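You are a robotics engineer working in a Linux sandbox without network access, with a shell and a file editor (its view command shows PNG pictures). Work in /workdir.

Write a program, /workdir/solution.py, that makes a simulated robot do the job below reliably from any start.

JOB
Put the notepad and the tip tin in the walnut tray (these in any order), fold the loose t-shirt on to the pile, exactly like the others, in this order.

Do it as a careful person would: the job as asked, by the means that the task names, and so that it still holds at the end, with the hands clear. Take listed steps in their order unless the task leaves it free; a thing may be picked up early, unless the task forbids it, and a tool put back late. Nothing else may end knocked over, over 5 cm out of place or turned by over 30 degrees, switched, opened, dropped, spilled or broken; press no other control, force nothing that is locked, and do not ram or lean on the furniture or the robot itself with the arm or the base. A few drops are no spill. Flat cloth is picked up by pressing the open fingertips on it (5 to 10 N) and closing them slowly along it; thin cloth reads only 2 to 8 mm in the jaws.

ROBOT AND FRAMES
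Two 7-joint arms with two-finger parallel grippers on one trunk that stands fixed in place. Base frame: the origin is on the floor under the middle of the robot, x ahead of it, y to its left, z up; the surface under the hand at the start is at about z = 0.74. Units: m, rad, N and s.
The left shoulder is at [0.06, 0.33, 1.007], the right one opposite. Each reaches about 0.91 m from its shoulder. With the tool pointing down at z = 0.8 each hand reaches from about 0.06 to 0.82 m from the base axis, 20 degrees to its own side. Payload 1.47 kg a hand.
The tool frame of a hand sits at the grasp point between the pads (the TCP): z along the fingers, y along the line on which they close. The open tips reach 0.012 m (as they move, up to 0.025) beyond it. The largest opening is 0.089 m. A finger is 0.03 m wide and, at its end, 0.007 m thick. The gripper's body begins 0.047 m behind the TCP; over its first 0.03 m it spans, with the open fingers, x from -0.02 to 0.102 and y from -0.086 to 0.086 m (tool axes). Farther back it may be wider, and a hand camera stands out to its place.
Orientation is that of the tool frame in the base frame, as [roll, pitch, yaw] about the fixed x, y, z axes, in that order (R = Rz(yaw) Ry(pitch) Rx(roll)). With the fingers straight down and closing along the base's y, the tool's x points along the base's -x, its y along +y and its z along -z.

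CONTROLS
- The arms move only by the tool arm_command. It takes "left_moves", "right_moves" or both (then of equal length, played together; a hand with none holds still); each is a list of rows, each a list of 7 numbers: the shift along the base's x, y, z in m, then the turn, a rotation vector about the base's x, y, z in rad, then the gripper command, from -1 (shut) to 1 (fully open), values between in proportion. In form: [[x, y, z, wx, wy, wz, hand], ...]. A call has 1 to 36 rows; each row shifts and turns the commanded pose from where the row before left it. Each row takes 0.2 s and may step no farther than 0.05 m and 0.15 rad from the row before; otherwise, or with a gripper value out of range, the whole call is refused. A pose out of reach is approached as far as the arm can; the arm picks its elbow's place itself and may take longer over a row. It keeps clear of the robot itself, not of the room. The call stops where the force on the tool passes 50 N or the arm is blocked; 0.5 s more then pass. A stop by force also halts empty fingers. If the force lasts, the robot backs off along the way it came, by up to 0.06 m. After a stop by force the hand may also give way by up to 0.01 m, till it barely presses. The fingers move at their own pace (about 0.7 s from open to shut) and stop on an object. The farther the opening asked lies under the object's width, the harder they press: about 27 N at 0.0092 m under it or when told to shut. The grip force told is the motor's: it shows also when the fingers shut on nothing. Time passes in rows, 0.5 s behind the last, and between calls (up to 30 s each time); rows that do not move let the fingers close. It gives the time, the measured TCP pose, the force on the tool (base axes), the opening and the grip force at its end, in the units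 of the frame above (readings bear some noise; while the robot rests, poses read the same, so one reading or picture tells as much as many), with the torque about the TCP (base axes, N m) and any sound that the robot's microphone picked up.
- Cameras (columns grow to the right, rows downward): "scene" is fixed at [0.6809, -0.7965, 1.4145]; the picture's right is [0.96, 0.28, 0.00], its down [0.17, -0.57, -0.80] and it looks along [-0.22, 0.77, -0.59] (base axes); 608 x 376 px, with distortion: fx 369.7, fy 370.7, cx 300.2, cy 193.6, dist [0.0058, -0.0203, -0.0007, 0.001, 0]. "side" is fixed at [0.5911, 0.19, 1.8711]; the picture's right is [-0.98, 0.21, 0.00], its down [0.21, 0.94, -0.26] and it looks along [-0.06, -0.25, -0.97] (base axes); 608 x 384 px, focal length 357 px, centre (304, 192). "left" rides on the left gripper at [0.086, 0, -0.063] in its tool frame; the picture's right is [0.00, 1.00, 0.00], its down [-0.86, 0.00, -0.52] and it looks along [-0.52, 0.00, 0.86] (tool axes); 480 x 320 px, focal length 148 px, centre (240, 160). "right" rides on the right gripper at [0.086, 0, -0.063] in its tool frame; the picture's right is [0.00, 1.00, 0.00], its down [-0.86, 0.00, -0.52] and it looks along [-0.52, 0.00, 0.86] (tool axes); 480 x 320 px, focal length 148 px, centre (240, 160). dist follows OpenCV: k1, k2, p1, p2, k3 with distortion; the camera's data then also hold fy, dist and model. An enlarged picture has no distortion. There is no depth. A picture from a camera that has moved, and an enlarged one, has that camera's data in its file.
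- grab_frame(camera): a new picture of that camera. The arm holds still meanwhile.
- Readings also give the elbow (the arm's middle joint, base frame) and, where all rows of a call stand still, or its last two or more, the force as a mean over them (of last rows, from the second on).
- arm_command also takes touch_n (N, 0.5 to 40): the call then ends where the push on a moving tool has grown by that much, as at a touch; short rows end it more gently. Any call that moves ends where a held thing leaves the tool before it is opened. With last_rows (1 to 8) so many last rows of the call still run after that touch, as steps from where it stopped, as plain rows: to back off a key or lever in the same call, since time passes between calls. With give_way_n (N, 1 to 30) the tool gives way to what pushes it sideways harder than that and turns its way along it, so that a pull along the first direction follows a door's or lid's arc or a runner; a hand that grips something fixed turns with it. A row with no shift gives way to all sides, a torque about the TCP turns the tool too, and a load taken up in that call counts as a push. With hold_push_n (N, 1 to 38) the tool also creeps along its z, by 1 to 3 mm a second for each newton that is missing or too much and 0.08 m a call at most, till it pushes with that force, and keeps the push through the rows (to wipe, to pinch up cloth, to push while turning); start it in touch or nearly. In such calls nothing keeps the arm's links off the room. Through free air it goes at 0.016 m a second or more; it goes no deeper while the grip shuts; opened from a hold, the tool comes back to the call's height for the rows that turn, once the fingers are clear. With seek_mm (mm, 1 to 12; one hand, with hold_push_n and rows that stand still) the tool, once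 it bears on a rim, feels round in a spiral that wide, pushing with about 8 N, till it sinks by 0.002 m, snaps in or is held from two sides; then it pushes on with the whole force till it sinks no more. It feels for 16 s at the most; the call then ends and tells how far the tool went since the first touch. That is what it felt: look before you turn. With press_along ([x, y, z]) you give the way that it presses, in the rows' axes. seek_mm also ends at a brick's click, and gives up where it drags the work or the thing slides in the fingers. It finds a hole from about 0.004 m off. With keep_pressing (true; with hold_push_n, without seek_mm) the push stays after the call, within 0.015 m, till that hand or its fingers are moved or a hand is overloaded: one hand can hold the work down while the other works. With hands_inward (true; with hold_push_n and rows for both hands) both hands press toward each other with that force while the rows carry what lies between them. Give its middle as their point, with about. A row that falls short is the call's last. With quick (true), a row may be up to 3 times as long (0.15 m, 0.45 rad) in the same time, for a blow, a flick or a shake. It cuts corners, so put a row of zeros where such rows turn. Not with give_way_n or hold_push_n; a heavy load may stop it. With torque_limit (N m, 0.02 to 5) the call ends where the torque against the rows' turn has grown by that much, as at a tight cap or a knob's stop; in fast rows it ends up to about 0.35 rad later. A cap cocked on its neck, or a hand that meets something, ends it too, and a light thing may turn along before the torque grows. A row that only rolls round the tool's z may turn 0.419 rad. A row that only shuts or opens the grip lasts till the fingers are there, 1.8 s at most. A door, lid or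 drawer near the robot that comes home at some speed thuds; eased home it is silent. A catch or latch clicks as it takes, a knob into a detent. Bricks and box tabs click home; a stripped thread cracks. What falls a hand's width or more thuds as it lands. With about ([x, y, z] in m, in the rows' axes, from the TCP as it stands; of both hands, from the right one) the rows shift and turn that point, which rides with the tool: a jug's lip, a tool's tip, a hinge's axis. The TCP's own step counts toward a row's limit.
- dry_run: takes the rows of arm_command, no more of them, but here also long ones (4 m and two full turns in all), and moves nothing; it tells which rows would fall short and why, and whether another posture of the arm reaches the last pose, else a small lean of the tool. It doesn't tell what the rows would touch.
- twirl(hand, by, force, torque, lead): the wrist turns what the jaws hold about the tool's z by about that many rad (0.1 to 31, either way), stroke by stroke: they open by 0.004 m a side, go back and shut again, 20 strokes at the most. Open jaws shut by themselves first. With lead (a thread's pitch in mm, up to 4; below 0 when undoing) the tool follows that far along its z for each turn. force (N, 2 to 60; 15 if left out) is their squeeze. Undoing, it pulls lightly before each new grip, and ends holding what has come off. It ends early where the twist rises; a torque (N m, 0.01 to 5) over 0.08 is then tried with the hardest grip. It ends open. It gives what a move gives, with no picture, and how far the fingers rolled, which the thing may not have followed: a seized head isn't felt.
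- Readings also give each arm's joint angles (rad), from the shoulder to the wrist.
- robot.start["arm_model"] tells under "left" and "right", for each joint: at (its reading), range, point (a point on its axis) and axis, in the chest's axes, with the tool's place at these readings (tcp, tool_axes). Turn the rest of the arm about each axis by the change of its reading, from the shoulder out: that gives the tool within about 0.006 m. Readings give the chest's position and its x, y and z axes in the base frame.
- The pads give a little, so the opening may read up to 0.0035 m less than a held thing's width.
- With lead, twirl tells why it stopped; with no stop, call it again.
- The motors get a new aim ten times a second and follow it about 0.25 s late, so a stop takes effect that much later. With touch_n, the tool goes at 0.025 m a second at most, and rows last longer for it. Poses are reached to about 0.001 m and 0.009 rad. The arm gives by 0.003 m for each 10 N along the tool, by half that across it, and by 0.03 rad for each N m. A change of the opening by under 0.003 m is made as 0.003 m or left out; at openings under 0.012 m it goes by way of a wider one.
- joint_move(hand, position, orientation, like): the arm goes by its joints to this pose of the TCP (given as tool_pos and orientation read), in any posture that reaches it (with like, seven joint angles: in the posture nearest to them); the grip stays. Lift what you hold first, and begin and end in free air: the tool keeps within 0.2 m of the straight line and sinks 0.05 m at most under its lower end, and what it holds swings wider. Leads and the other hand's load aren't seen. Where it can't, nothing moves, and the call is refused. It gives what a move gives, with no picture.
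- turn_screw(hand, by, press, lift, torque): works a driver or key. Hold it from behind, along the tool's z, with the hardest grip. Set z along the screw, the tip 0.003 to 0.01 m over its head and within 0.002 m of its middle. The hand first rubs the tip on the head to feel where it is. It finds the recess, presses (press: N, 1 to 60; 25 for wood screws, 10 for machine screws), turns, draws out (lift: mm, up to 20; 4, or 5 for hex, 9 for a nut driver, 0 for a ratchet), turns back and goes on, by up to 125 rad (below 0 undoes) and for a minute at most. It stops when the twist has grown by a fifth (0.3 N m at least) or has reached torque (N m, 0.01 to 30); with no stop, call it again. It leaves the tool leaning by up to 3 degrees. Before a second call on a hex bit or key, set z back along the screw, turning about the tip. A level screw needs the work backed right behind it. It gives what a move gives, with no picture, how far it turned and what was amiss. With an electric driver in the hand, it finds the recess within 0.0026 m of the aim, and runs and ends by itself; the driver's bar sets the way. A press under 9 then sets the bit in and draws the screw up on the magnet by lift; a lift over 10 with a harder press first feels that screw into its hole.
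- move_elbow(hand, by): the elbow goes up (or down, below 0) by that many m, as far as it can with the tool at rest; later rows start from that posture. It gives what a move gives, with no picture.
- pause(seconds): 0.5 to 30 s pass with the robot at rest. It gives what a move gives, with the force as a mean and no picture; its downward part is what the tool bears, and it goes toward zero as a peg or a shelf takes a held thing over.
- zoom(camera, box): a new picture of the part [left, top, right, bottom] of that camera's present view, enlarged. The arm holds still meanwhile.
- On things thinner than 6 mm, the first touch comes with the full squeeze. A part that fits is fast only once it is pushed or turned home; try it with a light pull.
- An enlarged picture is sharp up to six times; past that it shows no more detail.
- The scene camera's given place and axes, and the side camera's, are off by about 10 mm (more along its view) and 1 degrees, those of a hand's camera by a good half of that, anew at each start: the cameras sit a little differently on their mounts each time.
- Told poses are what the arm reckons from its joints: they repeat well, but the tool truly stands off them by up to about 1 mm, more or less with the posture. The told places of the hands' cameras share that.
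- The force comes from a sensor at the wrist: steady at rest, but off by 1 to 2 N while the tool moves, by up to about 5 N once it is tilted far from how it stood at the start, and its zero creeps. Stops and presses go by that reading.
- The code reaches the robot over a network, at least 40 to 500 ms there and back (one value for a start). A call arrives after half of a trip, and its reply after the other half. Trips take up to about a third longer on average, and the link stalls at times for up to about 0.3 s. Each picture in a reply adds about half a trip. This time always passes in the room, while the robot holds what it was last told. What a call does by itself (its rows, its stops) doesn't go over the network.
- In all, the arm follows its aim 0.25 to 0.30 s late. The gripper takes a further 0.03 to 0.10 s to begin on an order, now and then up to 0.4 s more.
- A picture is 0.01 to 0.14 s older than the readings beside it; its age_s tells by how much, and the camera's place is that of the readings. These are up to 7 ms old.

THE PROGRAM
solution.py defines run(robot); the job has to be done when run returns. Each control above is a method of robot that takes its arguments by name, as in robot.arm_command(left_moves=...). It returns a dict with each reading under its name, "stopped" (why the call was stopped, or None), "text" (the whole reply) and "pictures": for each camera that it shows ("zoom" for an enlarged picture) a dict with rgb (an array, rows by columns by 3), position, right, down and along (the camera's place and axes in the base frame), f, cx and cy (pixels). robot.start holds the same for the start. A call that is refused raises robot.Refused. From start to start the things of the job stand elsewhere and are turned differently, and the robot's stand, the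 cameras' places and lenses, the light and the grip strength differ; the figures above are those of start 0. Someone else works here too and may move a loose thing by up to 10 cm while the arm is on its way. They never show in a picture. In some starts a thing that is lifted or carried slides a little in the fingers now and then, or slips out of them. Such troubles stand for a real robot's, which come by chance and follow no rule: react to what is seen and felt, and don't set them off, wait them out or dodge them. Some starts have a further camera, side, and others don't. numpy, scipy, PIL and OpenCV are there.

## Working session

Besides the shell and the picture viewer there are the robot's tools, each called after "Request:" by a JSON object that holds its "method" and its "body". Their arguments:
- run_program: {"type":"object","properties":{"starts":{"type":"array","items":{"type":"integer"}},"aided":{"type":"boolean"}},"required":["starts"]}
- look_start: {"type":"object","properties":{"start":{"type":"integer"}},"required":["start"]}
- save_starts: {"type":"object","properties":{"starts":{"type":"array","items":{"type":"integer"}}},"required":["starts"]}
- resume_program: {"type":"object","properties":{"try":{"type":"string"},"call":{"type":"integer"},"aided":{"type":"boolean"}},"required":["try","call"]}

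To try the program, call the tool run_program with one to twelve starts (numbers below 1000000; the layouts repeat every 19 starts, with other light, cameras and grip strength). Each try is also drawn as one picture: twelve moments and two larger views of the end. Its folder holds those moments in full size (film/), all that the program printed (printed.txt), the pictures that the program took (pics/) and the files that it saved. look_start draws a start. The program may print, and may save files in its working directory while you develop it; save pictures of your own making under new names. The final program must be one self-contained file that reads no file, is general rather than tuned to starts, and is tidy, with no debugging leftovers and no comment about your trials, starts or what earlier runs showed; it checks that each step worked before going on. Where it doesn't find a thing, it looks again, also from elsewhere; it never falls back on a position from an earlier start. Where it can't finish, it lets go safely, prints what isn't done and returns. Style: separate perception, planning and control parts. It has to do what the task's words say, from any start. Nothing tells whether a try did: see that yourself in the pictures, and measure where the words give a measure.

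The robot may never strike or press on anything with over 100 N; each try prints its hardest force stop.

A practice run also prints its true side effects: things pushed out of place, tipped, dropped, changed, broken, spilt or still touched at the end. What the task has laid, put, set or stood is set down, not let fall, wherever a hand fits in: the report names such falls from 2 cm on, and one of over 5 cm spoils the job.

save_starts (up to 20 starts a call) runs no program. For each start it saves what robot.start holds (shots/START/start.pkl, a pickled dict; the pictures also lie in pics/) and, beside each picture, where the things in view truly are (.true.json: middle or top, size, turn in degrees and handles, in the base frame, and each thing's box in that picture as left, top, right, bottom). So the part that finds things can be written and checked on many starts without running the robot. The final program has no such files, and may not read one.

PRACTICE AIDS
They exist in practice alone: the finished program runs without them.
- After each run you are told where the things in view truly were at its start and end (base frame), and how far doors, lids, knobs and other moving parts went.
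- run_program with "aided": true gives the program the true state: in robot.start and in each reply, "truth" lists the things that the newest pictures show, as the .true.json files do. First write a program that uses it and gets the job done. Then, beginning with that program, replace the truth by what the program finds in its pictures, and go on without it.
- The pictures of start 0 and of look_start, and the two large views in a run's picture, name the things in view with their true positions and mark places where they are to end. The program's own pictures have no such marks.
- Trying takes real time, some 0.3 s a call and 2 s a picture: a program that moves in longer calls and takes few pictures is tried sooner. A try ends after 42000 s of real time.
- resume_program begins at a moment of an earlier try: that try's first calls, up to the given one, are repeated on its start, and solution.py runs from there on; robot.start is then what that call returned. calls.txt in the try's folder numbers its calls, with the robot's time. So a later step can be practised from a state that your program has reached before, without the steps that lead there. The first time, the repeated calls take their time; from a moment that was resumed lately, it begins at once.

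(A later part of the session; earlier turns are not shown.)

```bash
cd /workdir; cat dev/p4_plan.py dev/p8_dev.py
```

```text
# ----------------------------------------------------------------------------
# Planning: tool poses within the arms' reach
# ----------------------------------------------------------------------------

FINGERS_DOWN = np.diag([1.0, -1.0, -1.0])
CAMERA_PLACE = np.array([0.086, 0.0, -0.063])
ALONG_X, ALONG_Y = np.pi / 2, 0.0  # the yaws at which the jaws close along the base's x and y
CROSS_FOLD = 0.365  # from the collar's peaks
CROSS_GAP, CROSS_TILT = 0.15, 0.1  # of the hands that hold the strip across its middle


@dataclass
class Pose:
    """A waypoint; what is None stays as it is."""
    position: np.ndarray = None
    axes: np.ndarray = None
    opening: float = None

    def shifted(self, by, opening=None):
        return Pose(self.position + by, self.axes, opening)

    def step_to(self, other):
        """The shift and the turn that lead to another pose."""
        return np.r_[other.position - self.position, Rotation.from_matrix(other.axes @ self.axes.T).as_rotvec()]


def in_steps(starts, paths, pace):
    """Each hand's poses, row by row, on its way through the waypoints; the hands reach them together."""
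    steps, now = {hand: [] for hand in paths}, dict(starts)
    for k in range(max(map(len, paths.values()))):
        goals = {}
        for hand, path in paths.items():
            given = vars(path[min(k, len(path) - 1)])
            goals[hand] = Pose(**{name: old if given[name] is None else given[name] for name, old in vars(now[hand]).items()})
        legs = {hand: now[hand].step_to(goals[hand]) for hand in paths}
        count = max(1, *(int(np.ceil(max(norm(leg[:3]) / pace[0], norm(leg[3:]) / pace[1]) - 1e-6)) for leg in legs.values()))
        for hand, leg in legs.items():
            steps[hand] += [Pose(now[hand].position + share * leg[:3], turn(share * leg[3:]) @ now[hand].axes, goals[hand].opening)
                            for share in np.arange(1, count + 1) / count]
        now = goals
    return steps


def tool_axes(yaw, lean=0.0, towards=None):
    """Fingers down with the camera on the side of yaw, then leant so that they point out towards a bearing."""
    towards = yaw if towards is None else towards
    return turn(lean * at(heading(towards - np.pi / 2), 0)) @ turn(yaw * UP) @ FINGERS_DOWN


WAITING = Pose(np.array([0.48, -0.36, 1.15]), tool_axes(0, 0.1), FULL_OPENING)  # the right hand, out of the left one's way


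def outward(hand, point):
    return bearing(point[:2] - SHOULDER[hand][:2])


def slack(hand, point, axes):
    """How much farther the arm could stretch at this pose."""
    arm = point - SHOULDER[hand]
    along = arm @ axes[:, 2]
    return ARM_SPAN - np.hypot(norm(arm - along * axes[:, 2]) - WRIST_OFFSET, along - WRIST_LENGTH)


def reach_left(hand, offset, z, reach=0.885):
    """How far the hand gets from its shoulder along one level axis, at an offset along the other."""
    return float(np.sqrt(max(reach ** 2 - offset ** 2 - (z - SHOULDER[hand][2]) ** 2, 0.0)))


def farthest_x(hand, y, z, reach=0.885):
    return SHOULDER[hand][0] + reach_left(hand, y - SHOULDER[hand][1], z, reach)


def clearance(hand, point, axes):
    """How much nearer the wrist could come to the other arm's foot."""
    return norm((point - WRIST_LENGTH * axes[:, 2] - SHOULDER[OTHER[hand]])[:2]) - WRIST_CLEARANCE


def carrying(hand, point, yaw, spare=0.025):
    """A pose in the air that leans away from the shoulder no more than the reach and the other arm ask."""
    point = np.array(point, float)
    choices = [tool_axes(yaw, lean, outward(hand, point)) for lean in np.arange(0, 2.3, 0.05)]
    return Pose(point, max(choices, key=lambda axes: min(slack(hand, point, axes) - spare, clearance(hand, point, axes), 0)))


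def tip_drop(lean, opening):
    """How far the fingertips lie under the TCP."""
    beyond = np.interp(opening, (0.035, 0.05, 0.07, 0.089), (0.025, 0.023, 0.019, 0.012))
    return float(beyond * np.cos(lean) + 0.015 * abs(np.sin(lean)))


@dataclass
class Stance:
    """How a hand stands on a surface, with both fingertips equally low."""
    xy: np.ndarray
    yaw: float
    lean: float

    def pose(self, surface, opening):
        return Pose(at(self.xy, surface + tip_drop(self.lean, opening)), tool_axes(self.yaw, self.lean), opening)

    def moved(self, ahead):
        return Stance(self.xy + ahead * heading(self.yaw), self.yaw, self.lean)

    def drawn_back(self, hand):
        """The stance on the same place with the wrist nearer to its own shoulder."""
        return Stance(self.xy, self.yaw + np.clip(outward(hand, self.xy) - self.yaw, -0.15, 0.15), min(self.lean + 0.15, 1.0))


def stance_at(hand, xy, yaw, most_turn=0.9, least_lean=0.0, most_lean=1.0):
    """The stance nearest to upright at that yaw (or its opposite) which reaches the place, or None."""
    yaw = outward(hand, xy) + half_turn(yaw - outward(hand, xy))
    crossing = xy[1] * (1 if hand == RIGHT else -1)
    if crossing > 0.2:
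        least_lean = np.clip(np.interp(crossing, (0.2, 0.4), (0.0, 0.3)), least_lean, most_lean)
    options = [(lean + 0.8 * abs(turn), lean, yaw + turn) for lean in np.arange(least_lean, most_lean + 0.01, 0.05)
               for turn in np.linspace(-most_turn, most_turn, 2 * int(most_turn / 0.1 + 0.5) + 1)]
    for _, lean, turned in sorted(options):
        point, axes = at(xy, TABLE_Z + 0.04), tool_axes(turned, lean)
        if slack(hand, point, axes) > 0.01 and clearance(hand, point, axes) > 0:
            return Stance(np.array(xy, float), turned, lean)
    return None


def looking(hand, target, height):
    """A pose whose camera looks at a place on the table, from as nearly over it as the arm gets."""
    home = SHOULDER[hand][:2] + (0.3, 0)
    over = np.array([target[0], min(target[1], 0.12) if hand == RIGHT else max(target[1], -0.12)])
    for share in np.arange(1, -0.01, -0.05):
        eye = at(home + share * (over - home), TABLE_Z + height)
        sight = unit(at(target, TABLE_Z) - eye)
        axes = tool_axes(0, np.arccos(-sight[2]), bearing(sight)) @ FINGERS_DOWN @ tool_axes(0, 0.25)
        if slack(hand, eye - axes @ CAMERA_PLACE, axes) > 0.02:
            break
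    return Pose(eye - axes @ CAMERA_PLACE, axes, FULL_OPENING)


def calibration_poses(hand, target):
    """Poses that show a landmark from several sides, distances and rolls."""
    towards, poses = outward(hand, target), []
    for lean, distance, roll in ((0.6, 0.5, 0.0), (0.4, 0.36, 0.9), (0.4, 0.36, -0.9), (0.8, 0.24, 0.0)):
        axes = tool_axes(towards + roll, lean, towards)
        poses.append(Pose(target - axes[:, 2] * distance, axes))
    return poses


def paths_of(waypoints, yaws, spare=0.025):
    """Each hand's way through its points, carrying at its yaw."""
    return {hand: [carrying(hand, point, yaws[hand], spare) for point in points] for hand, points in waypoints.items()}


def diagonal_ends(near, y, tray):
    """How far out the right and the left hand lay the stretched diagonal, so that it passes the tray by."""
    for back in np.arange(0, 0.16, 0.01):
        right = min(near + 0.47 - back, farthest_x(RIGHT, y, TABLE_Z + 0.06))
        left = min(near + 0.47 + min(back, 0.08), farthest_x(LEFT, y + 0.78, TABLE_Z + 0.06))
        gaps = tray.beyond(np.linspace((right, y), (left, y + 0.78), 40))
        if gaps[0] > 0.05 and gaps.min() > 0.02:
            break
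    return (right, left) if back else (min(right, left),) * 2


def side_lay(near, y, length, reach):
    """Both hands' points for laying down, towards the robot, the shirt that hangs by its side."""
    def point(hand, x, height):
        own_y = y if hand == RIGHT else y + length
        return min(x, farthest_x(hand, own_y, TABLE_Z + height, reach)), own_y, TABLE_Z + height

    start = min(point(RIGHT, near + 0.525, 0.43)[0], point(LEFT, near + 0.525, 0.48)[0])
    way = start - max(start - 0.455, near - 0.02)
    # (share of the way, the right hand's height, how much farther on and higher the left one is)
    steps = ((0, 0.55, 0, 0.05), (0, 0.43, 0, 0.05), (0.43, 0.23, 0.02, 0.04), (0.93, 0.053, 0.04, 0.015), (1, 0.043, 0.045, 0))
    return {RIGHT: [point(RIGHT, start - share * way, z) for share, z, _, _ in steps],
            LEFT: [point(LEFT, start - share * way - on, z + dz) for share, z, on, dz in steps]}


def cross_stances(strip, shift=(0.0, 0.0)):
    """Where the hands, leaning apart, pinch the strip across its middle if it were shifted by so much, or None."""
    to_fold, yaw = strip.length - CROSS_FOLD, strip.axis.yaw - np.pi / 2
    (near,), (far,) = strip.sides([to_fold])
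    left = stance_at(LEFT, strip.axis.point(-to_fold, (near - far - CROSS_GAP) / 2) + shift, yaw, 0.5, -0.3, 0.2)
    right = left and stance_at(RIGHT, strip.axis.point(-to_fold, (near - far + CROSS_GAP) / 2) + shift, yaw, 0.5,
                               max(left.lean, 0) + 0.25, 0.55)
    return right and {LEFT: left, RIGHT: right}


def pile_lay(pile, top, start, out):
    """The steps that bring the doubled strip over the pile's far end (two) and lay it towards the robot."""
    angle = pile.yaw + np.pi / 2
    steps = ((out, 0.375, 1), (min(out, 0.22), 0.345, 1), (-0.11, 0.06, 0.5), (-0.167, 0.02, 0))
    return ([(at((start + pile.point(0.1)) / 2 - (0, 0.07), top + 0.39), angle - 0.2, CROSS_TILT)]
            + [(at(pile.point(ahead), top + z), angle, share * CROSS_TILT) for ahead, z, share in steps])


@dataclass
class CrossHold:
    """Both hands' fingertips on the line across the strip's middle, as they pinched it."""
    stances: dict
    gap: float

    @property
    def angle(self):
        return bearing(self.stances[LEFT].xy - self.stances[RIGHT].xy)

    def pose(self, hand, middle, angle, tilt, pitch):
        """The fingers pitch about the line and tilt towards each other, which keeps the hanging sides from flaring."""
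        stance, line, inward = self.stances[hand], at(heading(angle), 0), 1 if hand == RIGHT else -1
        change = turn(inward * tilt * np.cross(line, UP)) @ turn(pitch * line) @ turn((angle - self.angle) * UP)
        return Pose(middle - inward * self.gap / 2 * line + change @ UP * tip_drop(0, 0), change @ tool_axes(stance.yaw, stance.lean))

    def poses(self, step):
        """Both hands' poses, pitched alike and no more than the reach asks; unlike pitches would pleat the cloth."""
        choices = ({hand: self.pose(hand, *step, pitch) for hand in HANDS} for pitch in sorted(np.arange(-1.8, 1.85, 0.1), key=abs))
        return max(choices, key=lambda poses: min(0.025, *(slack(hand, pose.position, pose.axes) for hand, pose in poses.items())))

    def paths(self, steps):
        """Both hands' ways for steps of (the line's middle, its angle, the tilt)."""
        poses = [self.poses(step) for step in steps]
        return {hand: [both[hand] for both in poses] for hand in HANDS}


def tip_to_take(cloth, free, near):
    """The stance of the left hand on the most pointed end of the cloth near a place, or None."""
    share, inward = cloth.tips()
    places = cloth.outline + 0.02 * inward
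    cost = share + 0.5 * np.linalg.norm(places - near, axis=1)
    usable = sample(free, places) & (np.linalg.norm(places - SHOULDER[LEFT][:2], axis=1) < 0.84)
    if not usable.any():
        return None
    best = np.argmin(np.where(usable, cost, np.inf))
    return stance_at(LEFT, places[best], bearing(inward[best]), most_turn=1.5)




LIMIT=4500; LAYS=2
def late(f=1): return time.time()-T0>LIMIT*f
import time, pickle
np.set_printoptions(precision=3, suppress=True, linewidth=250, legacy='1.25')
LOG = open('log.txt', 'w'); T0 = time.time(); COUNT = [0, 0]
def trace(*a):
    import re
    print('   ', re.sub(r'(\d\.\d{4})\d+', r'\1', ' '.join(map(str, a))).replace('array', '').replace('\n', ''), file=LOG, flush=True)
def trace_call(arms, control, r):
    COUNT[0] += 1
    if control in ('zoom', 'grab_frame'): return
    odd = [l[:200] for l in r['text'].split('\n') if 'reach' in l or 'sound' in l]
    st = r['stopped'] or ''
    print(f"{COUNT[0]} [{time.time()-T0:.0f}s t={r.get('t')}]", 'touch' if 'as was asked' in st else st, *odd,
          *[f"| {np.round(arms.position(h),3).tolist()} w{arms.width(h):.4f} f{arms.readings[h+'_ft_force']} j{np.round(arms.readings[h+'_joint angles'],1).tolist()}" for h in HANDS], file=LOG, flush=True)
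def truth(arms):
    return next((t for t in arms.readings.get('truth') or [] if t['name'] == 'staff t-shirt'), None)
def keep(job, tag, view, cloth):
    COUNT[1] += 1
    trace('KEEP', COUNT[1], tag, 'call', COUNT[0], truth(job.arms))
    pickle.dump(dict(tag=tag, hand=view.hand, picture=dict(view.picture), mounts=job.arms.mounts, pile=vars(job.bench.pile), table=vars(job.bench.table), truth=job.arms.readings.get('truth'), call=COUNT[0]), open(f'k{COUNT[1]:02d}_{tag}.pkl', 'wb'))
def trace_shirt(job, s):
    if s: trace('shirt', s.origin, s.frame.T, 'logo', s.logo_share(), 'flat', s.lies_flat(), 'collar %.2f far shoulder %.2f far side %.2f hem %.2f' % (s.shows(COLLAR), s.shows(shoulder_part(FAR, 0.2)), s.shows(side_part(FAR)), s.shows(HEM & (abs(ACROSS) < 0.12))))

PILES={0:(.45,-.175),1:(.509,-.306),2:(.565,-.29),3:(.62,-.256),4:(.505,-.294),5:(.397,-.263),6:(.515,-.289),7:(.515,-.204),8:(.62,-.17),9:(.448,-.211),10:(.457,-.308),11:(.46,-.275),12:(.413,-.241),13:(.409,-.299),14:(.509,.013),15:(.414,-.197),16:(.462,-.286),17:(.42,.038),18:(.504,-.234)}
B=(.25,.15,.1)
VAR={4:[B,(.25,.13,.1)],6:[(.25,.13,.1),(.26,.15,.2)],9:[(.25,.15,0),(.25,.17,.1)],11:[(.25,.15,.2),B],12:[(.25,.17,.1),(.25,.15,0)],15:[B,(.25,.15,.2)],
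18:[(.26,.15,.2),(.25,.13,0)],2:[B,(.25,.15,.2)],3:[B,(.25,.15,.2)],8:[B,(.25,.15,0)],14:[B,(.25,.13,.1)],17:[B,(.25,.17,.1)]}
START={}
def variant(robot):
    START.update(robot.start)
def dev_layout(bench):
    START['layout']=min(PILES,key=lambda k:norm(np.subtract(PILES[k],bench.pile.centre))); next_variant()
def snap(job,tag):
    pics={}; truths=[]
    for cam in ('scene','side'):
        p=START['pictures'].get(cam)
        if p is None: continue
        q=np.array([at(c,0.8) for c in Box(job.bench.pile.centre,(0.46,0.42),job.bench.pile.yaw).corners()])-p['position']
        uv=np.stack([q@p['right'],q@p['down']],-1)/(q@p['along'])[:,None]*p['f']+(p['cx'],p['cy'])
        h,w=np.shape(p['rgb'])[:2]; box=[int(v) for v in np.clip(np.r_[uv.min(0),uv.max(0)],0,(w,h,w,h))]
        try: pics[cam]=dict(job.arms.call('zoom',camera=cam,box=box)['pictures']['zoom']); truths+=job.arms.readings.get('truth') or []
        except Mishap as e: trace(e)
    job.arms.readings['truth']=truths
    COUNT[1]+=1; trace('SNAP',COUNT[1],tag,'call',COUNT[0],truth(job.arms))
    pickle.dump(dict(tag=tag,pics=pics,truth=truths,pile=vars(job.bench.pile)),open(f's{COUNT[1]:02d}.pkl','wb'))
DONE=[0]
def next_variant():
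    global STRIP_WIDTH, CROSS_GAP, CROSS_TILT
    v=VAR.get(START.get('layout'))
    if v: STRIP_WIDTH, CROSS_GAP, CROSS_TILT = v[min(DONE[0],len(v)-1)]
    trace('VARIANT',START.get('layout'),STRIP_WIDTH, CROSS_GAP, CROSS_TILT)
def dev_before(arms,bench):
    job=ShirtWork(arms,bench); keep(job,'before',arms.look(RIGHT),None)
def dev_hang(job):
    p=job.arms.call('grab_frame',camera='scene')['pictures']['scene']
    COUNT[1]+=1; trace('HANG',COUNT[1],'call',COUNT[0],truth(job.arms))
    pickle.dump(dict(pic=dict(p),truth=job.arms.readings.get('truth'),pile=vars(job.bench.pile)),open(f'h{COUNT[1]:02d}.pkl','wb'))
def dev_after(job,view):
    keep(job,'after',view,None); snap(job,'after')
def dev_faults(faults):
    trace('FAULTS',faults)
    DONE[0]+=1; next_variant()
    return faults or (['forced redo'] if DONE[0]<LAYS and not late(0.8) else [])
```

```bash
cd /workdir; cat dev/p0_head.py dev/p5_ctl.py; cat dev/build.sh dev/lg.sh
```

```text
"""Put the notepad and the tip tin in the tray, then fold the t-shirt on to the pile.

The shirt is hung from a hem corner, spread along its diagonal, laid flat and
face up, its two sides are tucked under, and the strip is picked up across its
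middle and laid on the pile.  Every stage is checked by camera or by the
fingers' opening; a stage that went wrong sends the shirt back to be spread anew.
"""
import re
from contextlib import suppress
from dataclasses import dataclass

import cv2
import numpy as np
from scipy import ndimage, optimize
from scipy.spatial import cKDTree
from scipy.spatial.transform import Rotation

# ----------------------------------------------------------------------------
# The robot and the things of the job (m, rad, N)
# ----------------------------------------------------------------------------

LEFT, RIGHT = HANDS = ('left', 'right')
SHOULDER = {LEFT: np.array([0.06, 0.33, 1.007]), RIGHT: np.array([0.06, -0.33, 1.007])}
OTHER = {LEFT: RIGHT, RIGHT: LEFT}
WRIST_CLEARANCE = 0.22  # from the other arm's foot
ARM_SPAN, WRIST_LENGTH, WRIST_OFFSET = 0.649, 0.247, 0.076
FULL_OPENING = 0.089
TABLE_Z = 0.74
UP = np.array([0.0, 0.0, 1.0])

TRAY_SIZE, TRAY_HEIGHT, TRAY_FLOOR = (0.13, 0.2), 0.022, 0.004
PILE_SIZE = (0.372, 0.286)


@dataclass(frozen=True)
class Item:
    name: str
    length: float
    width: float
    height: float
    place: float  # where it goes in the tray, along the tray's length


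TIN = Item('tip tin', 0.05, 0.05, 0.036, -0.05)
NOTEPAD = Item('notepad', 0.09, 0.055, 0.016, 0.04)
ITEMS = (TIN, NOTEPAD)

# Half the outline of the open shirt as (across, down), from between the collar's peaks.
HALF_PATTERN = np.array([(0, 0.022), (0.04, 0.017), (0.065, 0.008), (0.078, 0), (0.092, 0.016),
                         (0.209, 0.061), (0.366, 0.17), (0.295, 0.285), (0.25, 0.275),
                         (0.25, 0.68), (0, 0.68)])
SHIRT_HALF_WIDTH, SHIRT_LENGTH = HALF_PATTERN[-2]
LOGO_DOWN, LOGO_AREA = 0.188, 0.0034
DIAGONAL_ANGLE = 0.86  # between the shirt's length and the line from a sleeve to the other side's hem corner
NEAR, FAR = 1, -1  # the sides of a shirt that lies with its hem to the left
SHOULDER_HOLD = 0.19  # from the shirt's middle
STRIP_WIDTH = 0.25  # with the sides tucked under; its ends widen to the pile's width as they hang


class Mishap(Exception):
    """A step did not work out."""


# ----------------------------------------------------------------------------
# Geometry
# ----------------------------------------------------------------------------

def norm(v):
    return float(np.linalg.norm(v))


def unit(v):
    return np.asarray(v, float) / max(norm(v), 1e-9)


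def heading(angle):
    return np.array([np.cos(angle), np.sin(angle)])


def bearing(v):
    return float(np.arctan2(v[1], v[0]))


def half_turn(angle):
    """The same line's angle within a quarter turn of zero."""
    return (angle + np.pi / 2) % np.pi - np.pi / 2


def long_axis(points):
    return bearing(np.linalg.eigh(np.cov(points.T))[1][:, 1])


def turn(rotation_vector):
    return Rotation.from_rotvec(rotation_vector).as_matrix()


def at(xy, z):
    return np.array([xy[0], xy[1], z], float)


@dataclass
class Box:
    """A rectangle on the table; yaw is the direction of its first size."""
    centre: np.ndarray
    size: tuple
    yaw: float

    def point(self, ahead, left=0.0):
        return self.centre + ahead * heading(self.yaw) + left * heading(self.yaw + np.pi / 2)

    def corners(self):
        return [self.point(a * self.size[0] / 2, b * self.size[1] / 2) for a in (-1, 1) for b in (-1, 1)]

    def measures(self, size, tolerance):
        return bool(np.all(abs(np.sort(self.size) - np.sort(size)) < tolerance))

    def beyond(self, points):
        """How far points lie outside the rectangle (below zero inside)."""
        d = np.asarray(points) - self.centre
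        return np.maximum(abs(d @ heading(self.yaw)) - self.size[0] / 2,
                          abs(d @ heading(self.yaw + np.pi / 2)) - self.size[1] / 2)

    @staticmethod
    def around(points):
        """The smallest rectangle round the points, with its first size nearest to x."""
        centre, size, degrees = cv2.minAreaRect(np.asarray(points, np.float32) * 1000)
        yaw, size = half_turn(np.radians(degrees)), np.array(size) / 1000
        if abs(yaw) > np.pi / 4:
            yaw, size = half_turn(yaw + np.pi / 2), size[::-1]
        return Box(np.array(centre) / 1000, tuple(size), yaw)


# ----------------------------------------------------------------------------
# Control
# ----------------------------------------------------------------------------

# Paces as the most that one row shifts and turns.
FREE, BRISK, STEADY, GENTLE, CREEP = (0.12, 0.4), (0.07, 0.25), (0.049, 0.148), (0.025, 0.1), (0.003, 0.05)
MOST_ROWS = 36
EASY_POSTURE = [0.0, -0.74, 0.0, 1.85, 0.0, 1.53, 0.0]
FINGER_FREE_BOX = [90, 0, 390, 200]
ONE_LAYER, TWO_LAYERS = 0.0012, 0.0054  # the least opening that such a pinch of cloth reads
PINCH_PUSH = 8.0


def grip_command(opening):
    return float(np.clip(2 * opening / FULL_OPENING - 1, -1, 1))


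class Arms:
    """Moves, grips and pictures, with the latest readings."""

    def __init__(self, robot):
        self.robot, self.readings = robot, dict(robot.start)
        self.opening = {hand: self.width(hand) for hand in HANDS}
        self.mounts = {hand: np.zeros(6) for hand in HANDS}

    def call(self, control, **arguments):
        try:
            reply = getattr(self.robot, control)(**arguments)
        except self.robot.Refused as refusal:
            raise Mishap(f'{control} was refused: {refusal}')
        self.readings.update(reply)
        trace_call(self, control, reply)  # DEV
        return reply

    def position(self, hand):
        return np.array(self.readings[hand + '_tool_pos'], float)

    def axes(self, hand):
        return Rotation.from_euler('xyz', self.readings[hand + '_orientation']).as_matrix()

    def yaw(self, hand):
        return bearing(self.axes(hand)[:, 0])

    def width(self, hand):
        return self.readings[hand + '_width']

    def span(self):
        return norm(self.position(LEFT) - self.position(RIGHT))

    def raised(self, hand, by):
        return Pose(self.position(hand) + by * UP)

    def look(self, hand, box=FINGER_FREE_BOX):
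        if box is None:
            picture = self.call('grab_frame', camera=hand)['pictures'][hand]
        else:
            picture = self.call('zoom', camera=hand, box=box)['pictures']['zoom']
        return View(hand, picture, self.mounts[hand])

    def wait(self, seconds):
        self.call('pause', seconds=seconds)

    def unwind(self, hand, pose):
        """Go to a pose by the joints, into an easy posture with the elbow up."""
        self.call('joint_move', hand=hand, position=pose.position.tolist(), like=EASY_POSTURE,
                  orientation=Rotation.from_matrix(pose.axes).as_euler('xyz').tolist())

    def retire(self, poses):
        """Bring the empty hands to these poses in an easy posture, by whichever way is open."""
        with suppress(Mishap):
            self.follow({hand: [self.raised(hand, 0.05).shifted(0, FULL_OPENING)] for hand in poses}, BRISK)
        waiting = dict(poses)
        for hand in 2 * list(poses):
            with suppress(Mishap):
                if hand in waiting:
                    self.unwind(hand, waiting[hand])
                    del waiting[hand]
        for hand, pose in waiting.items():
            self.go(hand, pose, pace=FREE)
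            self.unwind(hand, pose)

    def park(self, hand):
        self.unwind(hand, Pose(np.array([0.36, SHOULDER[hand][1], 1.3]), tool_axes(0, 0.5)))

    def pose(self, hand):
        return Pose(self.position(hand), self.axes(hand), self.opening[hand])

    def rows(self, steps):
        """The arm command's rows for each hand's poses."""
        return {hand + '_moves': [[*a.step_to(b).tolist(), grip_command(b.opening)]
                                  for a, b in zip([self.pose(hand)] + poses, poses)]
                for hand, poses in steps.items()}

    def follow(self, paths, pace=STEADY, **options):
        """Take the hands through their waypoints in step; tells whether a touch that was asked for ended that."""
        if pace[0] > 0.05:
            options['quick'] = True
        for _ in range(30):
            steps = in_steps({hand: self.pose(hand) for hand in paths}, paths, pace)
            reply = self.call('arm_command', **self.rows({hand: own[:MOST_ROWS] for hand, own in steps.items()}), **options)
            # A row that falls short is the last of a call for two hands; a small miss is passed over.
            short = len(paths) > 1 and re.search(r'out of reach.*?row (\d+)', reply['text'])
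            done = int(short[1]) if short else MOST_ROWS
            aims = {hand: own[:done][-1] for hand, own in steps.items()}
            self.opening.update({hand: aim.opening for hand, aim in aims.items()})
            paths = {hand: own[done + bool(short):] or own[done:] for hand, own in steps.items()}
            if reply['stopped'] and 'touch_n' not in options:
                raise Mishap(f"a move ended early ({reply['stopped']})")
            if reply['stopped'] or not all(paths.values()):
                return bool(reply['stopped'])
            if self.off(aims) > 0.06:
                break
        raise Mishap('a hand does not get along its way')

    def off(self, poses):
        return max(norm(self.position(hand) - pose.position) for hand, pose in poses.items())

    def in_reach(self, paths):
        text = self.call('dry_run', **self.rows(in_steps({hand: self.pose(hand) for hand in paths}, paths, FREE)))['text']
        trace('dry', text[:170] if 'fall short' in text else 'ok')  # DEV
        return 'fall short' not in text

    def first_in_reach(self, plans):
        """The first of several sets of paths that the arms can follow, or else the last."""
        for paths in plans:
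            if self.in_reach(paths):
                break
        return paths

    def go(self, hand, *path, pace=STEADY, **options):
        return self.follow({hand: path}, pace, **options)

    def feel_down(self, hand, most):
        """Lower the hand until it, or what it holds, touches something."""
        return self.go(hand, self.raised(hand, -most), pace=CREEP, touch_n=3.5)

    def hover(self, stances, surface, opening):
        """Bring the open hands over their places, leaning more where the arms ask for it; gives the stances taken."""
        if None in stances.values():
            raise Mishap('the cloth is out of reach')
        for _ in range(4):
            poses = {hand: stance.pose(surface + 0.055, opening) for hand, stance in stances.items()}
            paths = {hand: [pose.shifted(-0.08 * pose.axes[:, 2], opening), pose] for hand, pose in poses.items()}
            if self.in_reach({hand: path + [path[-1].shifted(-0.05 * UP)] for hand, path in paths.items()}):
                self.follow(paths, FREE)
                return stances
            hand = RIGHT if RIGHT in stances else LEFT
            stances = {**stances, hand: stances[hand].drawn_back(hand)}
        raise Mishap('the cloth is out of reach')

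    def pinch(self, stances, surface, opening):
        """Lower the open fingertips on to the cloth, press, and close them slowly along it."""
        poses = {hand: stance.pose(surface + 0.005, opening) for hand, stance in stances.items()}
        if self.follow({hand: [pose] for hand, pose in poses.items()}, touch_n=5) and len(poses) > 1:
            for hand, pose in poses.items():
                if self.off({hand: pose}) > 0.012:
                    self.go(hand, pose, touch_n=5)
        if any(norm((self.position(hand) - pose.position)[:2]) > 0.015 for hand, pose in poses.items()):
            raise Mishap('a hand did not get to its place')
        self.follow({hand: [Pose(opening=w) for w in np.linspace(opening, 0, 6)] for hand in poses}, hold_push_n=PINCH_PUSH)

    def take(self, stances, surface=TABLE_Z, opening=0.04, least=ONE_LAYER):
        """Pinch the cloth and lift it a little; a hand that got too little of it pinches again. Gives the stances taken."""
        planned = self.hover(stances, surface, opening)
        taken, hands = dict(planned), list(planned)
        for attempt, ahead in enumerate((0, 0, 0.01, -0.01)):
            taken.update({hand: planned[hand].moved(ahead if hand == LEFT else -ahead) for hand in hands})
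            if attempt:
                self.follow({hand: [Pose(opening=opening)] * 3 + [taken[hand].pose(surface + 0.035, opening)] for hand in hands})
            self.pinch({hand: taken[hand] for hand in hands}, surface, opening)
            self.follow({hand: [self.raised(hand, 0.02)] for hand in hands})
            hands = [hand for hand in hands if not self.holding([hand], least)]
            if not hands:
                return taken
        raise Mishap('the cloth could not be pinched')

    def holding(self, hands, least=ONE_LAYER):
        return all(self.width(hand) > least for hand in hands)

    def expect_cloth(self, hands, least=ONE_LAYER):
        if not self.holding(hands, least):
            raise Mishap('the cloth is not in the fingers')

    def stretch(self, most, force=2.5):
        """Draw the hands apart till the cloth between them is taut; gives their distance."""
        apart = unit(self.position(LEFT) - self.position(RIGHT)) * most / 2
        self.follow({LEFT: [Pose(self.position(LEFT) + apart)], RIGHT: [Pose(self.position(RIGHT) - apart)]},
                    (0.005, 0.05), touch_n=force)
        self.expect_cloth(HANDS)
        return self.span()

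    def release(self, hands, opening=0.04):
        """Open the fingers and draw them out of the cloth."""
        self.follow({hand: [Pose(opening=opening)] * 3 + [self.raised(hand, 0.05).shifted(-0.05 * self.axes(hand)[:, 2])]
                     for hand in hands})


#!/bin/bash
cd /workdir/dev
if [ "$1" = final ]; then cat p[0-7]_*.py | grep -v '# DEV$' > ../solution.py
else cat p[0-8]_*.py "$@" > ../solution.py; fi
python3 -m py_compile ../solution.py; wc -l ../solution.py
#!/bin/bash
# lg.sh RUN START : compact log (J=1 keeps the joints)
if [ -z "$J" ]; then X='s/ j\[[^]]*\]//g;'; fi
sed -E "$X"'s/ f\[[^]]*\]//g; s/out of reach, approached as far as the arm can/SHORT/g; s/(KEEP|SNAP) ([0-9]+ [a-z0-9]+ call [0-9]+).*/\1 \2/; s/\[[0-9]+s (t=[0-9.]+)\]/\1/; s/, /,/g' /workdir/runs/$1_start$2/log.txt | grep -v 't=None'
```

```bash
cd /workdir; cat dev/p1_see.py dev/p2_find.py dev/p3_shirt.py
```

```text
# ----------------------------------------------------------------------------
# Perception: pictures, top views and colours
# ----------------------------------------------------------------------------

CELL = 0.002
GRID_X, GRID_Y = np.arange(1.2, 0.05, -CELL), np.arange(1.3, -0.7, -CELL)
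GRID = np.stack(np.meshgrid(GRID_X, GRID_Y, indexing='ij'), -1)


def cell_of(xy):
    xy = np.asarray(xy)
    return (GRID_X[0] - xy[..., 0]) / CELL, (GRID_Y[0] - xy[..., 1]) / CELL


def sample(grid, xy):
    """Values of a top view at places on the table."""
    rows, cols = cell_of(np.atleast_2d(xy))
    return grid[np.clip(np.rint(rows).astype(int), 0, grid.shape[0] - 1),
                np.clip(np.rint(cols).astype(int), 0, grid.shape[1] - 1)]


def disc(radius):
    cells = 2 * int(round(radius / CELL)) + 1
    return cv2.getStructuringElement(cv2.MORPH_ELLIPSE, (cells, cells))


def opened(mask, radius):
    return cv2.morphologyEx(mask.astype(np.uint8), cv2.MORPH_OPEN, disc(radius)) > 0


def closed(mask, radius):
    return cv2.morphologyEx(mask.astype(np.uint8), cv2.MORPH_CLOSE, disc(radius)) > 0


def filled(mask):
    outlines, _ = cv2.findContours(mask.astype(np.uint8), cv2.RETR_EXTERNAL, cv2.CHAIN_APPROX_SIMPLE)
    return cv2.drawContours(np.zeros(mask.shape, np.uint8), outlines, -1, 1, cv2.FILLED) > 0


def hull(mask):
    corners = cv2.convexHull(cv2.findNonZero(mask.astype(np.uint8)))
    return cv2.fillConvexPoly(np.zeros(mask.shape, np.uint8), corners, 1) > 0


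def depth_in(mask):
    return cv2.distanceTransform(mask.astype(np.uint8), cv2.DIST_L2, 5) * CELL


def area(mask):
    return np.count_nonzero(mask) * CELL ** 2


def blobs(mask, least):
    """The connected parts of a top view's mask of at least that area, largest first."""
    _, labels, stats, _ = cv2.connectedComponentsWithStats(mask.astype(np.uint8))
    sizes = stats[1:, cv2.CC_STAT_AREA] * CELL ** 2
    return [labels == k + 1 for k in np.argsort(-sizes)[:8] if sizes[k] >= least]


class View:
    """A hand camera's picture; mount corrects the camera's told place and axes."""

    def __init__(self, hand, picture, mount):
        self.hand, self.picture = hand, picture
        self.position, self.matrix = self.camera(mount)
        self.rgb = cv2.GaussianBlur(np.asarray(picture['rgb'], np.float32), (0, 0), 0.7)
        r, g, b = np.moveaxis(self.rgb + 6, -1, 0)
        self.light = g
        self.warmth, self.yellow = (r - g) / (r + g), (g - b) / (g + b)
        self.redness, self.blue = self.warmth - self.yellow, b / r

    def camera(self, mount):
        p = self.picture
        axes = np.array([p['right'], p['down'], p['along']], float).T
        lens = np.array([[p['f'], 0, p['cx'] - 0.5], [0, p['f'], p['cy'] - 0.5], [0, 0, 1]])
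        turned = axes @ Rotation.from_rotvec(mount[3:]).as_matrix()
        return np.asarray(p['position']) + axes @ mount[:3], lens @ turned.T

    def pixel(self, point, mount=None):
        position, matrix = (self.position, self.matrix) if mount is None else self.camera(mount)
        q = matrix @ (point - position)
        return q[:2] / q[2]

    def top(self, layer, z):
        """A layer of the picture as seen from above, for what lies at height z."""
        corner = np.array([GRID_X[0], GRID_Y[0], z]) - self.position
        warp = self.matrix @ np.column_stack([(0, -CELL, 0), (-CELL, 0, 0), corner])
        top = cv2.warpPerspective(np.asarray(layer, np.float32), warp, (len(GRID_Y), len(GRID_X)),
                                  flags=cv2.INTER_LINEAR | cv2.WARP_INVERSE_MAP)
        depth = np.add.outer(warp[2, 1] * np.arange(len(GRID_X)), warp[2, 0] * np.arange(len(GRID_Y)))
        top[depth + warp[2, 2] < 0.01] = 0
        return top

    def covers(self, box, z):
        """Whether the picture shows all of a rectangle at height z."""
        rows, cols = self.light.shape
        pixels = np.array([self.pixel(at(corner, z)) for corner in box.corners()])
        return bool(np.all(pixels > 2) and np.all(pixels < (cols - 3, rows - 3)))

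    def footprint(self, mask, low, high):
        """The ground plan of an upright thing between two heights, from its silhouette."""
        return (self.top(mask, low) > 0.5) & (self.top(mask, high) > 0.5)

    def cloth(self):
        """Where the picture shows shirt cloth, as a share from 0 to 1."""
        return np.clip((self.redness - 0.13) / 0.1 + 0.5, 0, 1)


def calibrate(sightings, guesses):
    """Fit both cameras' mounts to (view, landmark, pixel) sightings of fixed landmarks.

    Returns the mounts, the landmarks' places and each sighting's miss in pixels.
    """
    names = list(guesses)
    spread = np.tile([0.006] * 3 + [0.01] * 3, 2)

    def unpack(values):
        return dict(zip(HANDS, values[:12].reshape(2, 6))), dict(zip(names, values[12:].reshape(-1, 3)))

    def misses(values):
        mounts, marks = unpack(values)
        return np.array([view.pixel(marks[name], mounts[view.hand]) - pixel for view, name, pixel in sightings])

    def residuals(values):
        return np.r_[misses(values).ravel() / 0.4, values[:12] / spread]

    start = np.r_[np.zeros(12), np.ravel([guesses[name] for name in names])]
    values = optimize.least_squares(residuals, start, loss='soft_l1', f_scale=2, x_scale=0.01).x
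    return (*unpack(values), np.linalg.norm(misses(values), axis=1))


# ----------------------------------------------------------------------------
# Perception: the table, the pile, the tray and the small things
# ----------------------------------------------------------------------------

@dataclass
class Table:
    """The two edges that bound the work: the near one (x) and the left one (y)."""
    near: float
    left: float


def run_length(mask, start, direction, limit=0.45):
    """How far the mask goes on from a point in a direction."""
    steps = np.arange(0, limit, CELL / 2)
    inside = sample(mask, start + np.outer(steps, direction))
    return float(steps[np.argmin(inside)]) if not inside.all() else limit


def edges_of(mask, box, stations):
    """How far the mask reaches to the left and to the right of a rectangle's axis, at stations along it."""
    side = heading(box.yaw + np.pi / 2)
    return np.array([[run_length(mask, box.point(s), way) for s in stations] for way in (side, -side)])


def centred(mask, box, stations):
    """The rectangle shifted sideways and turned on to the mask's middle line."""
    left, right = edges_of(mask, box, stations)
    slope, offset = np.polyfit(stations, (left - right) / 2, 1)
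    return Box(box.point(0, offset), box.size, box.yaw + slope)


def find_pile(view, top):
    """The rectangle of the folded shirts, from their fold to their collar's peaks, or None."""
    for part in blobs(opened(view.top(view.cloth(), top - 0.006) > 0.5, 0.006), 0.06):
        box, solid = Box.around(GRID[part]), hull(part)
        if box.measures(PILE_SIZE, 0.05) and area(filled(part)) > 0.78 * np.prod(box.size):
            box = centred(solid, box, np.linspace(-0.13, 0.1, 12))
            to_fold = run_length(solid, box.centre, -heading(box.yaw))
            return Box(box.point(PILE_SIZE[0] / 2 - to_fold), PILE_SIZE, box.yaw)
    return None


def find_table(view, pile):
    """The table's edges, each as the sharpest fall in brightness away from the pile."""
    light = np.log(view.top(view.light, TABLE_Z) + 1)

    def edge(profile, places, low, high):
        rise = np.gradient(ndimage.gaussian_filter1d(profile, 1.5))
        return float(places[np.argmax(np.where((places > low) & (places < high), rise, -np.inf))])

    x, y = pile.centre
    near = edge(-np.median(light[:, (GRID_Y > y + 0.2) & (GRID_Y < y + 0.9)], axis=1), GRID_X, x - 0.4, x - 0.18)
    left = edge(np.median(light[(GRID_X > near + 0.03) & (GRID_X < near + 0.6)], axis=0), GRID_Y, y + 0.9, y + 1.3)
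    return Table(near, left)


def find_tray(view, pile):
    """The tray's outer rectangle, or None."""
    rim = TABLE_Z + TRAY_HEIGHT
    around = abs(pile.beyond(GRID) - 0.05) < 0.04
    wood = np.percentile(view.top(view.light, rim)[around], 75)
    dark = (view.light < 0.55 * wood) & (view.redness < 0.2) & (view.warmth > 0.05)
    for part in blobs(opened(view.footprint(dark, TABLE_Z, rim) & (pile.beyond(GRID) > 0.005), 0.002), 0.004):
        box = Box.around(GRID[part])
        if box.measures(TRAY_SIZE, 0.02):
            return box
    return None


def tin_shapes(view):
    """Silhouettes of the picture's yellow things, made whole where glare cuts into them."""
    yellow = (view.yellow > 0.27) & (view.redness < 0.0) & (view.warmth < 0.27) & (view.light > 30)
    _, labels, stats, _ = cv2.connectedComponentsWithStats(yellow.astype(np.uint8))
    sizes = stats[1:, cv2.CC_STAT_AREA]
    return [hull(labels == k + 1) for k in np.argsort(-sizes)[:6] if sizes[k] > 20]


def find_item(view, item, region, floor):
    """The rectangle of the tin or the notepad, standing at height floor in the region, or None."""
    if item is TIN:
        parts = [view.footprint(shape, floor, floor + item.height) & region for shape in tin_shapes(view)]
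    else:
        cover = view.top((view.warmth < 0.06) & (view.blue > 0.72) & (view.light > 30), floor + item.height) > 0.5
        parts = blobs(opened(filled(closed(cover & region, 0.002)), 0.008), 0.0)
    for part in parts:
        if area(part) > 0.45 * item.length * item.width:
            box = Box.around(GRID[part])
            if box.measures((item.length, item.width), 0.02):
                return box if box.size[0] > box.size[1] else Box(box.centre, box.size[::-1], box.yaw + np.pi / 2)
    return None


def sight_tin(view, near):
    """The middle of the tin's silhouette, in pixels, or None."""
    if view.covers(Box(near[:2], (0.09, 0.09), 0), near[2]):
        for shape in tin_shapes(view):
            middle = np.argwhere(shape).mean(0)[::-1]
            if norm(middle - view.pixel(near)) < 0.04 * view.picture['f'] / norm(near - view.position):
                return middle
    return None


def sight_tray(view, pile):
    """The middle of the tray, in pixels, or None."""
    tray = find_tray(view, pile)
    if tray is None or not view.covers(tray, TABLE_Z):
        return None
    return view.pixel(at(tray.centre, TABLE_Z + TRAY_HEIGHT / 2))


# ----------------------------------------------------------------------------
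# Perception: the loose shirt
# ----------------------------------------------------------------------------

def pattern_points():
    """Evenly spaced points of the open shirt's outline, and their outward normals."""
    points, normals = [], []
    for a, b in zip(HALF_PATTERN[:-1], HALF_PATTERN[1:]):
        count = max(1, round(norm(b - a) / 0.006))
        points += [a + (b - a) * (k + 0.5) / count for k in range(count)]
        normals += [unit(b - a)[::-1] * (1, -1)] * count
    return np.vstack([points, np.multiply(points, (-1, 1))]), np.vstack([normals, np.multiply(normals, (-1, 1))])


PATTERN, PATTERN_NORMALS = pattern_points()
ACROSS, DOWN = PATTERN.T
COLLAR = (abs(ACROSS) < 0.115) & (DOWN < 0.1)
HEM = DOWN > SHIRT_LENGTH - 0.001


def shoulder_part(side, out_to):
    return (side * ACROSS > 0.115) & (side * ACROSS < out_to) & (DOWN < 0.17)


def side_part(side):
    return (side * ACROSS > SHIRT_HALF_WIDTH - 0.001) & (DOWN > 0.32)


def shoulder_down(across):
    return float(np.interp(abs(across), HALF_PATTERN[:7, 0], HALF_PATTERN[:7, 1]))


class Cloth:
    """The loose shirt's silhouette and print as they lie on the table."""

    def __init__(self, mask, pale):
        self.mask = filled(mask)
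        self.logo = pale & ~mask & (depth_in(self.mask) > 0.01)
        self.centre = GRID[self.mask].mean(0)
        rim = max(cv2.findContours(self.mask.astype(np.uint8), cv2.RETR_EXTERNAL, cv2.CHAIN_APPROX_NONE)[0], key=len)
        self.outline = ndimage.gaussian_filter1d(GRID[rim[:, 0, 1], rim[:, 0, 0]], 1.0, axis=0, mode='wrap')
        tangents = np.roll(self.outline, -3, axis=0) - np.roll(self.outline, 3, axis=0)
        self.normals = tangents[:, ::-1] * (1, -1) / (np.linalg.norm(tangents, axis=1, keepdims=True) + 1e-9)
        if sample(self.mask, self.outline + 0.006 * self.normals).mean() > 0.5:
            self.normals *= -1
        self.outline += self.normals * CELL / 2
        self.edges = cKDTree(np.hstack([self.outline, 0.015 * self.normals]))

    def right_end(self):
        return self.outline[np.argmin(self.outline[:, 1])]

    def logo_place(self):
        """The middle of what shows of the print, or None."""
        return GRID[self.logo].mean(0) if area(self.logo) > 0.15 * LOGO_AREA else None

    def farthest_from(self, origin, usable):
        """The place that lies farthest from a point among the usable ones well inside the cloth, or None."""
        inner = GRID[(depth_in(self.mask) > 0.016) & usable]
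        return inner[np.argmax(np.linalg.norm(inner - origin, axis=1))] if len(inner) else None

    def nearest_edge(self, points, normals):
        """Distances to, and numbers of, the nearest outline points that face the same way."""
        return self.edges.query(np.concatenate([points, 0.015 * normals], -1))

    def tips(self, radius=0.035):
        """For each outline point: the share of cloth round it, and the way into the cloth."""
        kernel = disc(radius).astype(np.float32)
        share = cv2.filter2D(self.mask.astype(np.float32), -1, kernel / kernel.sum())
        rows, cols = np.gradient(cv2.GaussianBlur(share, (0, 0), 2))
        inward = -np.stack([sample(rows, self.outline), sample(cols, self.outline)], -1)
        return sample(share, self.outline), inward / (np.linalg.norm(inward, axis=1, keepdims=True) + 1e-9)


def pale_part(view, z):
    """Where the top view is much lighter than the cloth."""
    return view.top(view.light > 1.6 * np.median(view.light[view.cloth() > 0.99]), z) > 0.5


def find_cloth(view, pile, z=TABLE_Z + 0.004, margin=0.012):
    """The shirt's part that lies beside the pile (or with the pile's left part, within a margin below zero), or None."""
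    beside = (pile.beyond(GRID) > margin) & (GRID[..., 1] > pile.centre[1] - 0.4)
    cloth = view.cloth()
    parts = blobs(opened(view.footprint(cloth, z, z + 0.03) & beside, 0.008), 0.003)
    if not parts:
        return None
    near = depth_in(~parts[0]) < 0.04
    mask = blobs((view.top(cloth, z) > 0.5) & beside & near, 0.0)[0]
    return Cloth(mask, pale_part(view, z) & (pile.beyond(GRID) > -0.05))


class Shirt:
    """The pattern laid over the cloth; across is positive on the near side of a shirt with its hem to the left."""

    def __init__(self, cloth, origin, frame):
        self.cloth, self.origin, self.frame = cloth, origin, frame
        self.across, self.down = unit(frame[:, 0]), unit(frame[:, 1])

    def point(self, across, down):
        return self.origin + self.frame @ (across, down)

    def locate(self, points):
        return (points - self.origin) @ np.linalg.inv(self.frame).T

    def placed(self, part):
        return self.origin + PATTERN[part] @ self.frame.T, PATTERN_NORMALS[part] @ self.frame.T

    def shows(self, part, within=0.012):
        """The share of a part of the pattern that the silhouette follows."""
        return float(np.mean(self.cloth.nearest_edge(*self.placed(part))[0] < within))

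    def logo_share(self):
        """How much of the print on the chest shows."""
        across, down = self.locate(GRID[self.cloth.logo]).T
        return np.count_nonzero((abs(across) < 0.06) & (abs(down - LOGO_DOWN) < 0.08)) * CELL ** 2 / LOGO_AREA

    def face_up(self):
        return self.logo_share() > 0.1

    def lies_flat(self, collar_share=0.5):
        """Whether it lies along the table with the print, the collar, the far side and the hem where they belong."""
        return (self.logo_share() > 0.7 and abs(self.down[0] + 0.03) < 0.11 and abs(norm(self.frame[:, 1]) - 1) < 0.03
                and self.shows(COLLAR) > collar_share and self.shows(side_part(FAR)) > 0.7
                and self.shows(HEM & (ACROSS > -0.2) & (ACROSS < 0.08), 0.018) > 0.8)

    def shoulder(self, across, inset):
        """A place just inside the shoulder's edge."""
        inside = self.point(across, shoulder_down(across) + 0.04)
        return inside - (np.clip(run_length(self.cloth.mask, inside, -self.down), 0.025, 0.05) - inset) * self.down

    def hem(self, across, inset):
        """A place just inside the hem."""
        inside = self.point(across, SHIRT_LENGTH - 0.08)
        return inside + (run_length(self.cloth.mask, inside, self.down) - inset) * self.down

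    def fitted(self, part, stiffness):
        """The pattern pulled on to the silhouette; the stiffer, the less it shears and stretches."""
        shirt = self
        for grasp in (0.04, 0.025, 0.015, 0.01, 0.008, 0.008):
            distance, index = self.cloth.nearest_edge(*shirt.placed(part))
            weight = 1 / (1 + (distance / grasp) ** 2)
            edge, normal = self.cloth.outline[index], self.cloth.normals[index]
            design = np.hstack([normal, normal * PATTERN[part, :1], normal * PATTERN[part, 1:]]) * weight[:, None]
            turn, _, back = np.linalg.svd(shirt.frame)
            a, d = (turn @ back).T
            zero = np.zeros(2)
            strain = stiffness * np.array([np.r_[zero, a, zero], np.r_[zero, zero, d], 0.3 * np.r_[zero, d, a]])
            values = np.linalg.lstsq(np.vstack([design, strain]),
                                     np.r_[np.sum(edge * normal, 1) * weight, stiffness, stiffness, 0], rcond=None)[0]
            shirt = Shirt(self.cloth, values[:2], values[2:].reshape(2, 2).T)
        return shirt


def find_collar(cloth):
    """The pattern laid with its collar on the one in the silhouette, or None."""
    outline, span = cloth.outline, 2 * HALF_PATTERN[3, 0]
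    yoke = COLLAR | shoulder_part(1, 0.2) | shoulder_part(-1, 0.2)
    candidates = []
    for k in range(0, len(outline), 2):
        ahead = outline[(k + np.arange(50, 110)) % len(outline)]
        other = ahead[np.argmin(abs(np.linalg.norm(ahead - outline[k], axis=1) - span))]
        origin, across = (outline[k] + other) / 2, unit(other - outline[k])
        down = np.array([across[1], -across[0]])
        if sample(cloth.mask, origin)[0]:
            continue
        for sign in (1, -1):
            shirt = Shirt(cloth, origin, sign * np.column_stack([across, down]))
            if sample(cloth.mask, shirt.point(0, 0.05))[0]:
                misses = np.minimum(cloth.nearest_edge(*shirt.placed(yoke))[0], 0.015)
                candidates.append((np.average(misses, weights=1 + 2 * COLLAR[yoke]), k, shirt))
    if not candidates:
        return None
    shirt = min(candidates, key=lambda candidate: candidate[0])[2].fitted(yoke, 1.0)
    logo = cloth.logo_place()
    agrees = logo is None or norm(shirt.locate(logo) - (0, LOGO_DOWN)) < 0.07
    return shirt if agrees and shirt.shows(COLLAR, 0.008) > 0.75 and area(cloth.mask) > 0.1 else None


def find_on_diagonal(cloth, sleeve, corner):
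    """The pattern laid by the print, if the shirt lies face up between its far sleeve and its near hem corner; or None."""
    if area(cloth.logo) < 0.7 * LOGO_AREA:
        return None
    logo, expected = GRID[cloth.logo], bearing(corner - sleeve) - DIAGONAL_ANGLE
    off = half_turn(long_axis(logo) - expected)
    frame = np.column_stack([heading(expected + off + np.pi / 2), heading(expected + off)])
    shirt = Shirt(cloth, logo.mean(0) - frame @ (0, LOGO_DOWN), frame)
    to_edge = run_length(cloth.mask, shirt.point(SHOULDER_HOLD, shoulder_down(SHOULDER_HOLD) + 0.08), -shirt.down)
    to_corner = norm(corner - shirt.point(SHIRT_HALF_WIDTH, SHIRT_LENGTH))
    trace('on diagonal', off, to_edge - 0.08, to_corner, area(cloth.logo) / LOGO_AREA)  # DEV
    return shirt if abs(off) < 0.45 and abs(to_edge - 0.08) < 0.04 and to_corner < 0.15 else None


def find_body(cloth):
    """The pattern fitted to the collar, the far side and the hem, or None."""
    shirt = find_collar(cloth)
    return shirt and shirt.fitted(COLLAR | shoulder_part(FAR, 0.2) | side_part(FAR) | HEM, 1.0)


class Strip:
    """The shirt with both sides tucked under; its axis is centred on the middle of the hem and faces that way."""

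    def __init__(self, cloth, rough, length):
        self.mask, self.length = cloth.mask, length
        box = centred(self.mask, rough, np.linspace(-0.2, 0.24, 12))
        self.axis = Box(box.point(run_length(self.mask, box.centre, heading(box.yaw))), box.size, box.yaw)

    @staticmethod
    def of(shirt):
        strip = Strip(shirt.cloth, Box(shirt.point(0, 0.36), (SHIRT_LENGTH, PILE_SIZE[1]), bearing(shirt.down)), 0)
        strip.length, strip.collar_off = (strip.axis.centre - shirt.origin) @ turn(strip.axis.yaw * UP)[:2, :2]
        return strip

    def sides(self, from_hem):
        """How far the near and the far side lie from the axis, at these distances from the hem."""
        return edges_of(self.mask, self.axis, -np.asarray(from_hem))

    def is_even(self):
        sides = self.sides(np.arange(0.04, 0.62, 0.02))
        return (abs(self.length - SHIRT_LENGTH) < 0.025 and abs(self.collar_off) < 0.022
                and np.all(abs(sides - STRIP_WIDTH / 2) < 0.022))


class Folded:
    """The pile's top shirt as seen from over it; places are (ahead, left) from the pile's middle."""

    def __init__(self, view, pile, z):
        mask = blobs((view.top(view.cloth(), z) > 0.5) & (pile.beyond(GRID) < 0.1), 0.0)[0]
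        cloth = Cloth(mask, pale_part(view, z))
        axes = turn(pile.yaw * UP)[:2, :2]
        outline, logo = (cloth.outline - pile.centre) @ axes, (GRID[cloth.logo] - pile.centre) @ axes
        self.low, self.high = outline.min(0), outline.max(0)
        self.peaks = np.array([max(outline[side * outline[:, 1] > 0], key=lambda point: point[0]) for side in (1, -1)])
        self.logo_share = area(cloth.logo) / LOGO_AREA
        self.logo, self.turned = (logo.mean(0), half_turn(long_axis(logo))) if len(logo) > 9 else (np.ones(2), 1.0)
        chest = (Box(pile.point(-0.025), (0.25, 0.2), pile.yaw).beyond(GRID) < 0) & (depth_in(mask) > 0.006)
        self.pleat = pleat_shade(view.top(np.log(view.rgb.sum(-1) + 18), z), chest)

    def faults(self):
        """What keeps it from being neat."""
        out = np.maximum(-self.low, self.high) - np.divide(PILE_SIZE, 2)
        (left_x, left_y), (right_x, right_y) = self.peaks
        checks = {'sticks out': out.max() < 0.017,
                  'is too wide': self.high[1] - self.low[1] < PILE_SIZE[1] + 0.027,
                  'hides its print': self.logo_share > 0.7,
                  'is off the middle': abs(self.logo[0] + 0.012) < 0.018 and abs(self.logo[1]) < 0.014,
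                  'is askew': abs(self.turned) < 0.075 and abs(left_x - right_x) < 0.015,
                  'has its collar out of shape': left_y - right_y > 0.125 and abs(left_y + right_y) < 0.035,
                  'is pleated': self.pleat < 0.017}
        return [fault for fault, passed in checks.items() if not passed]


def pleat_shade(light, region):
    """The steepest change of the light's logarithm across x, per millimetre, that keeps on along x."""
    slope = np.gradient(cv2.GaussianBlur(light, (0, 0), 0.8), axis=1) * region / (1000 * CELL)
    return float(abs(ndimage.gaussian_filter1d(slope, 0.009 / CELL, axis=0)).max())
```

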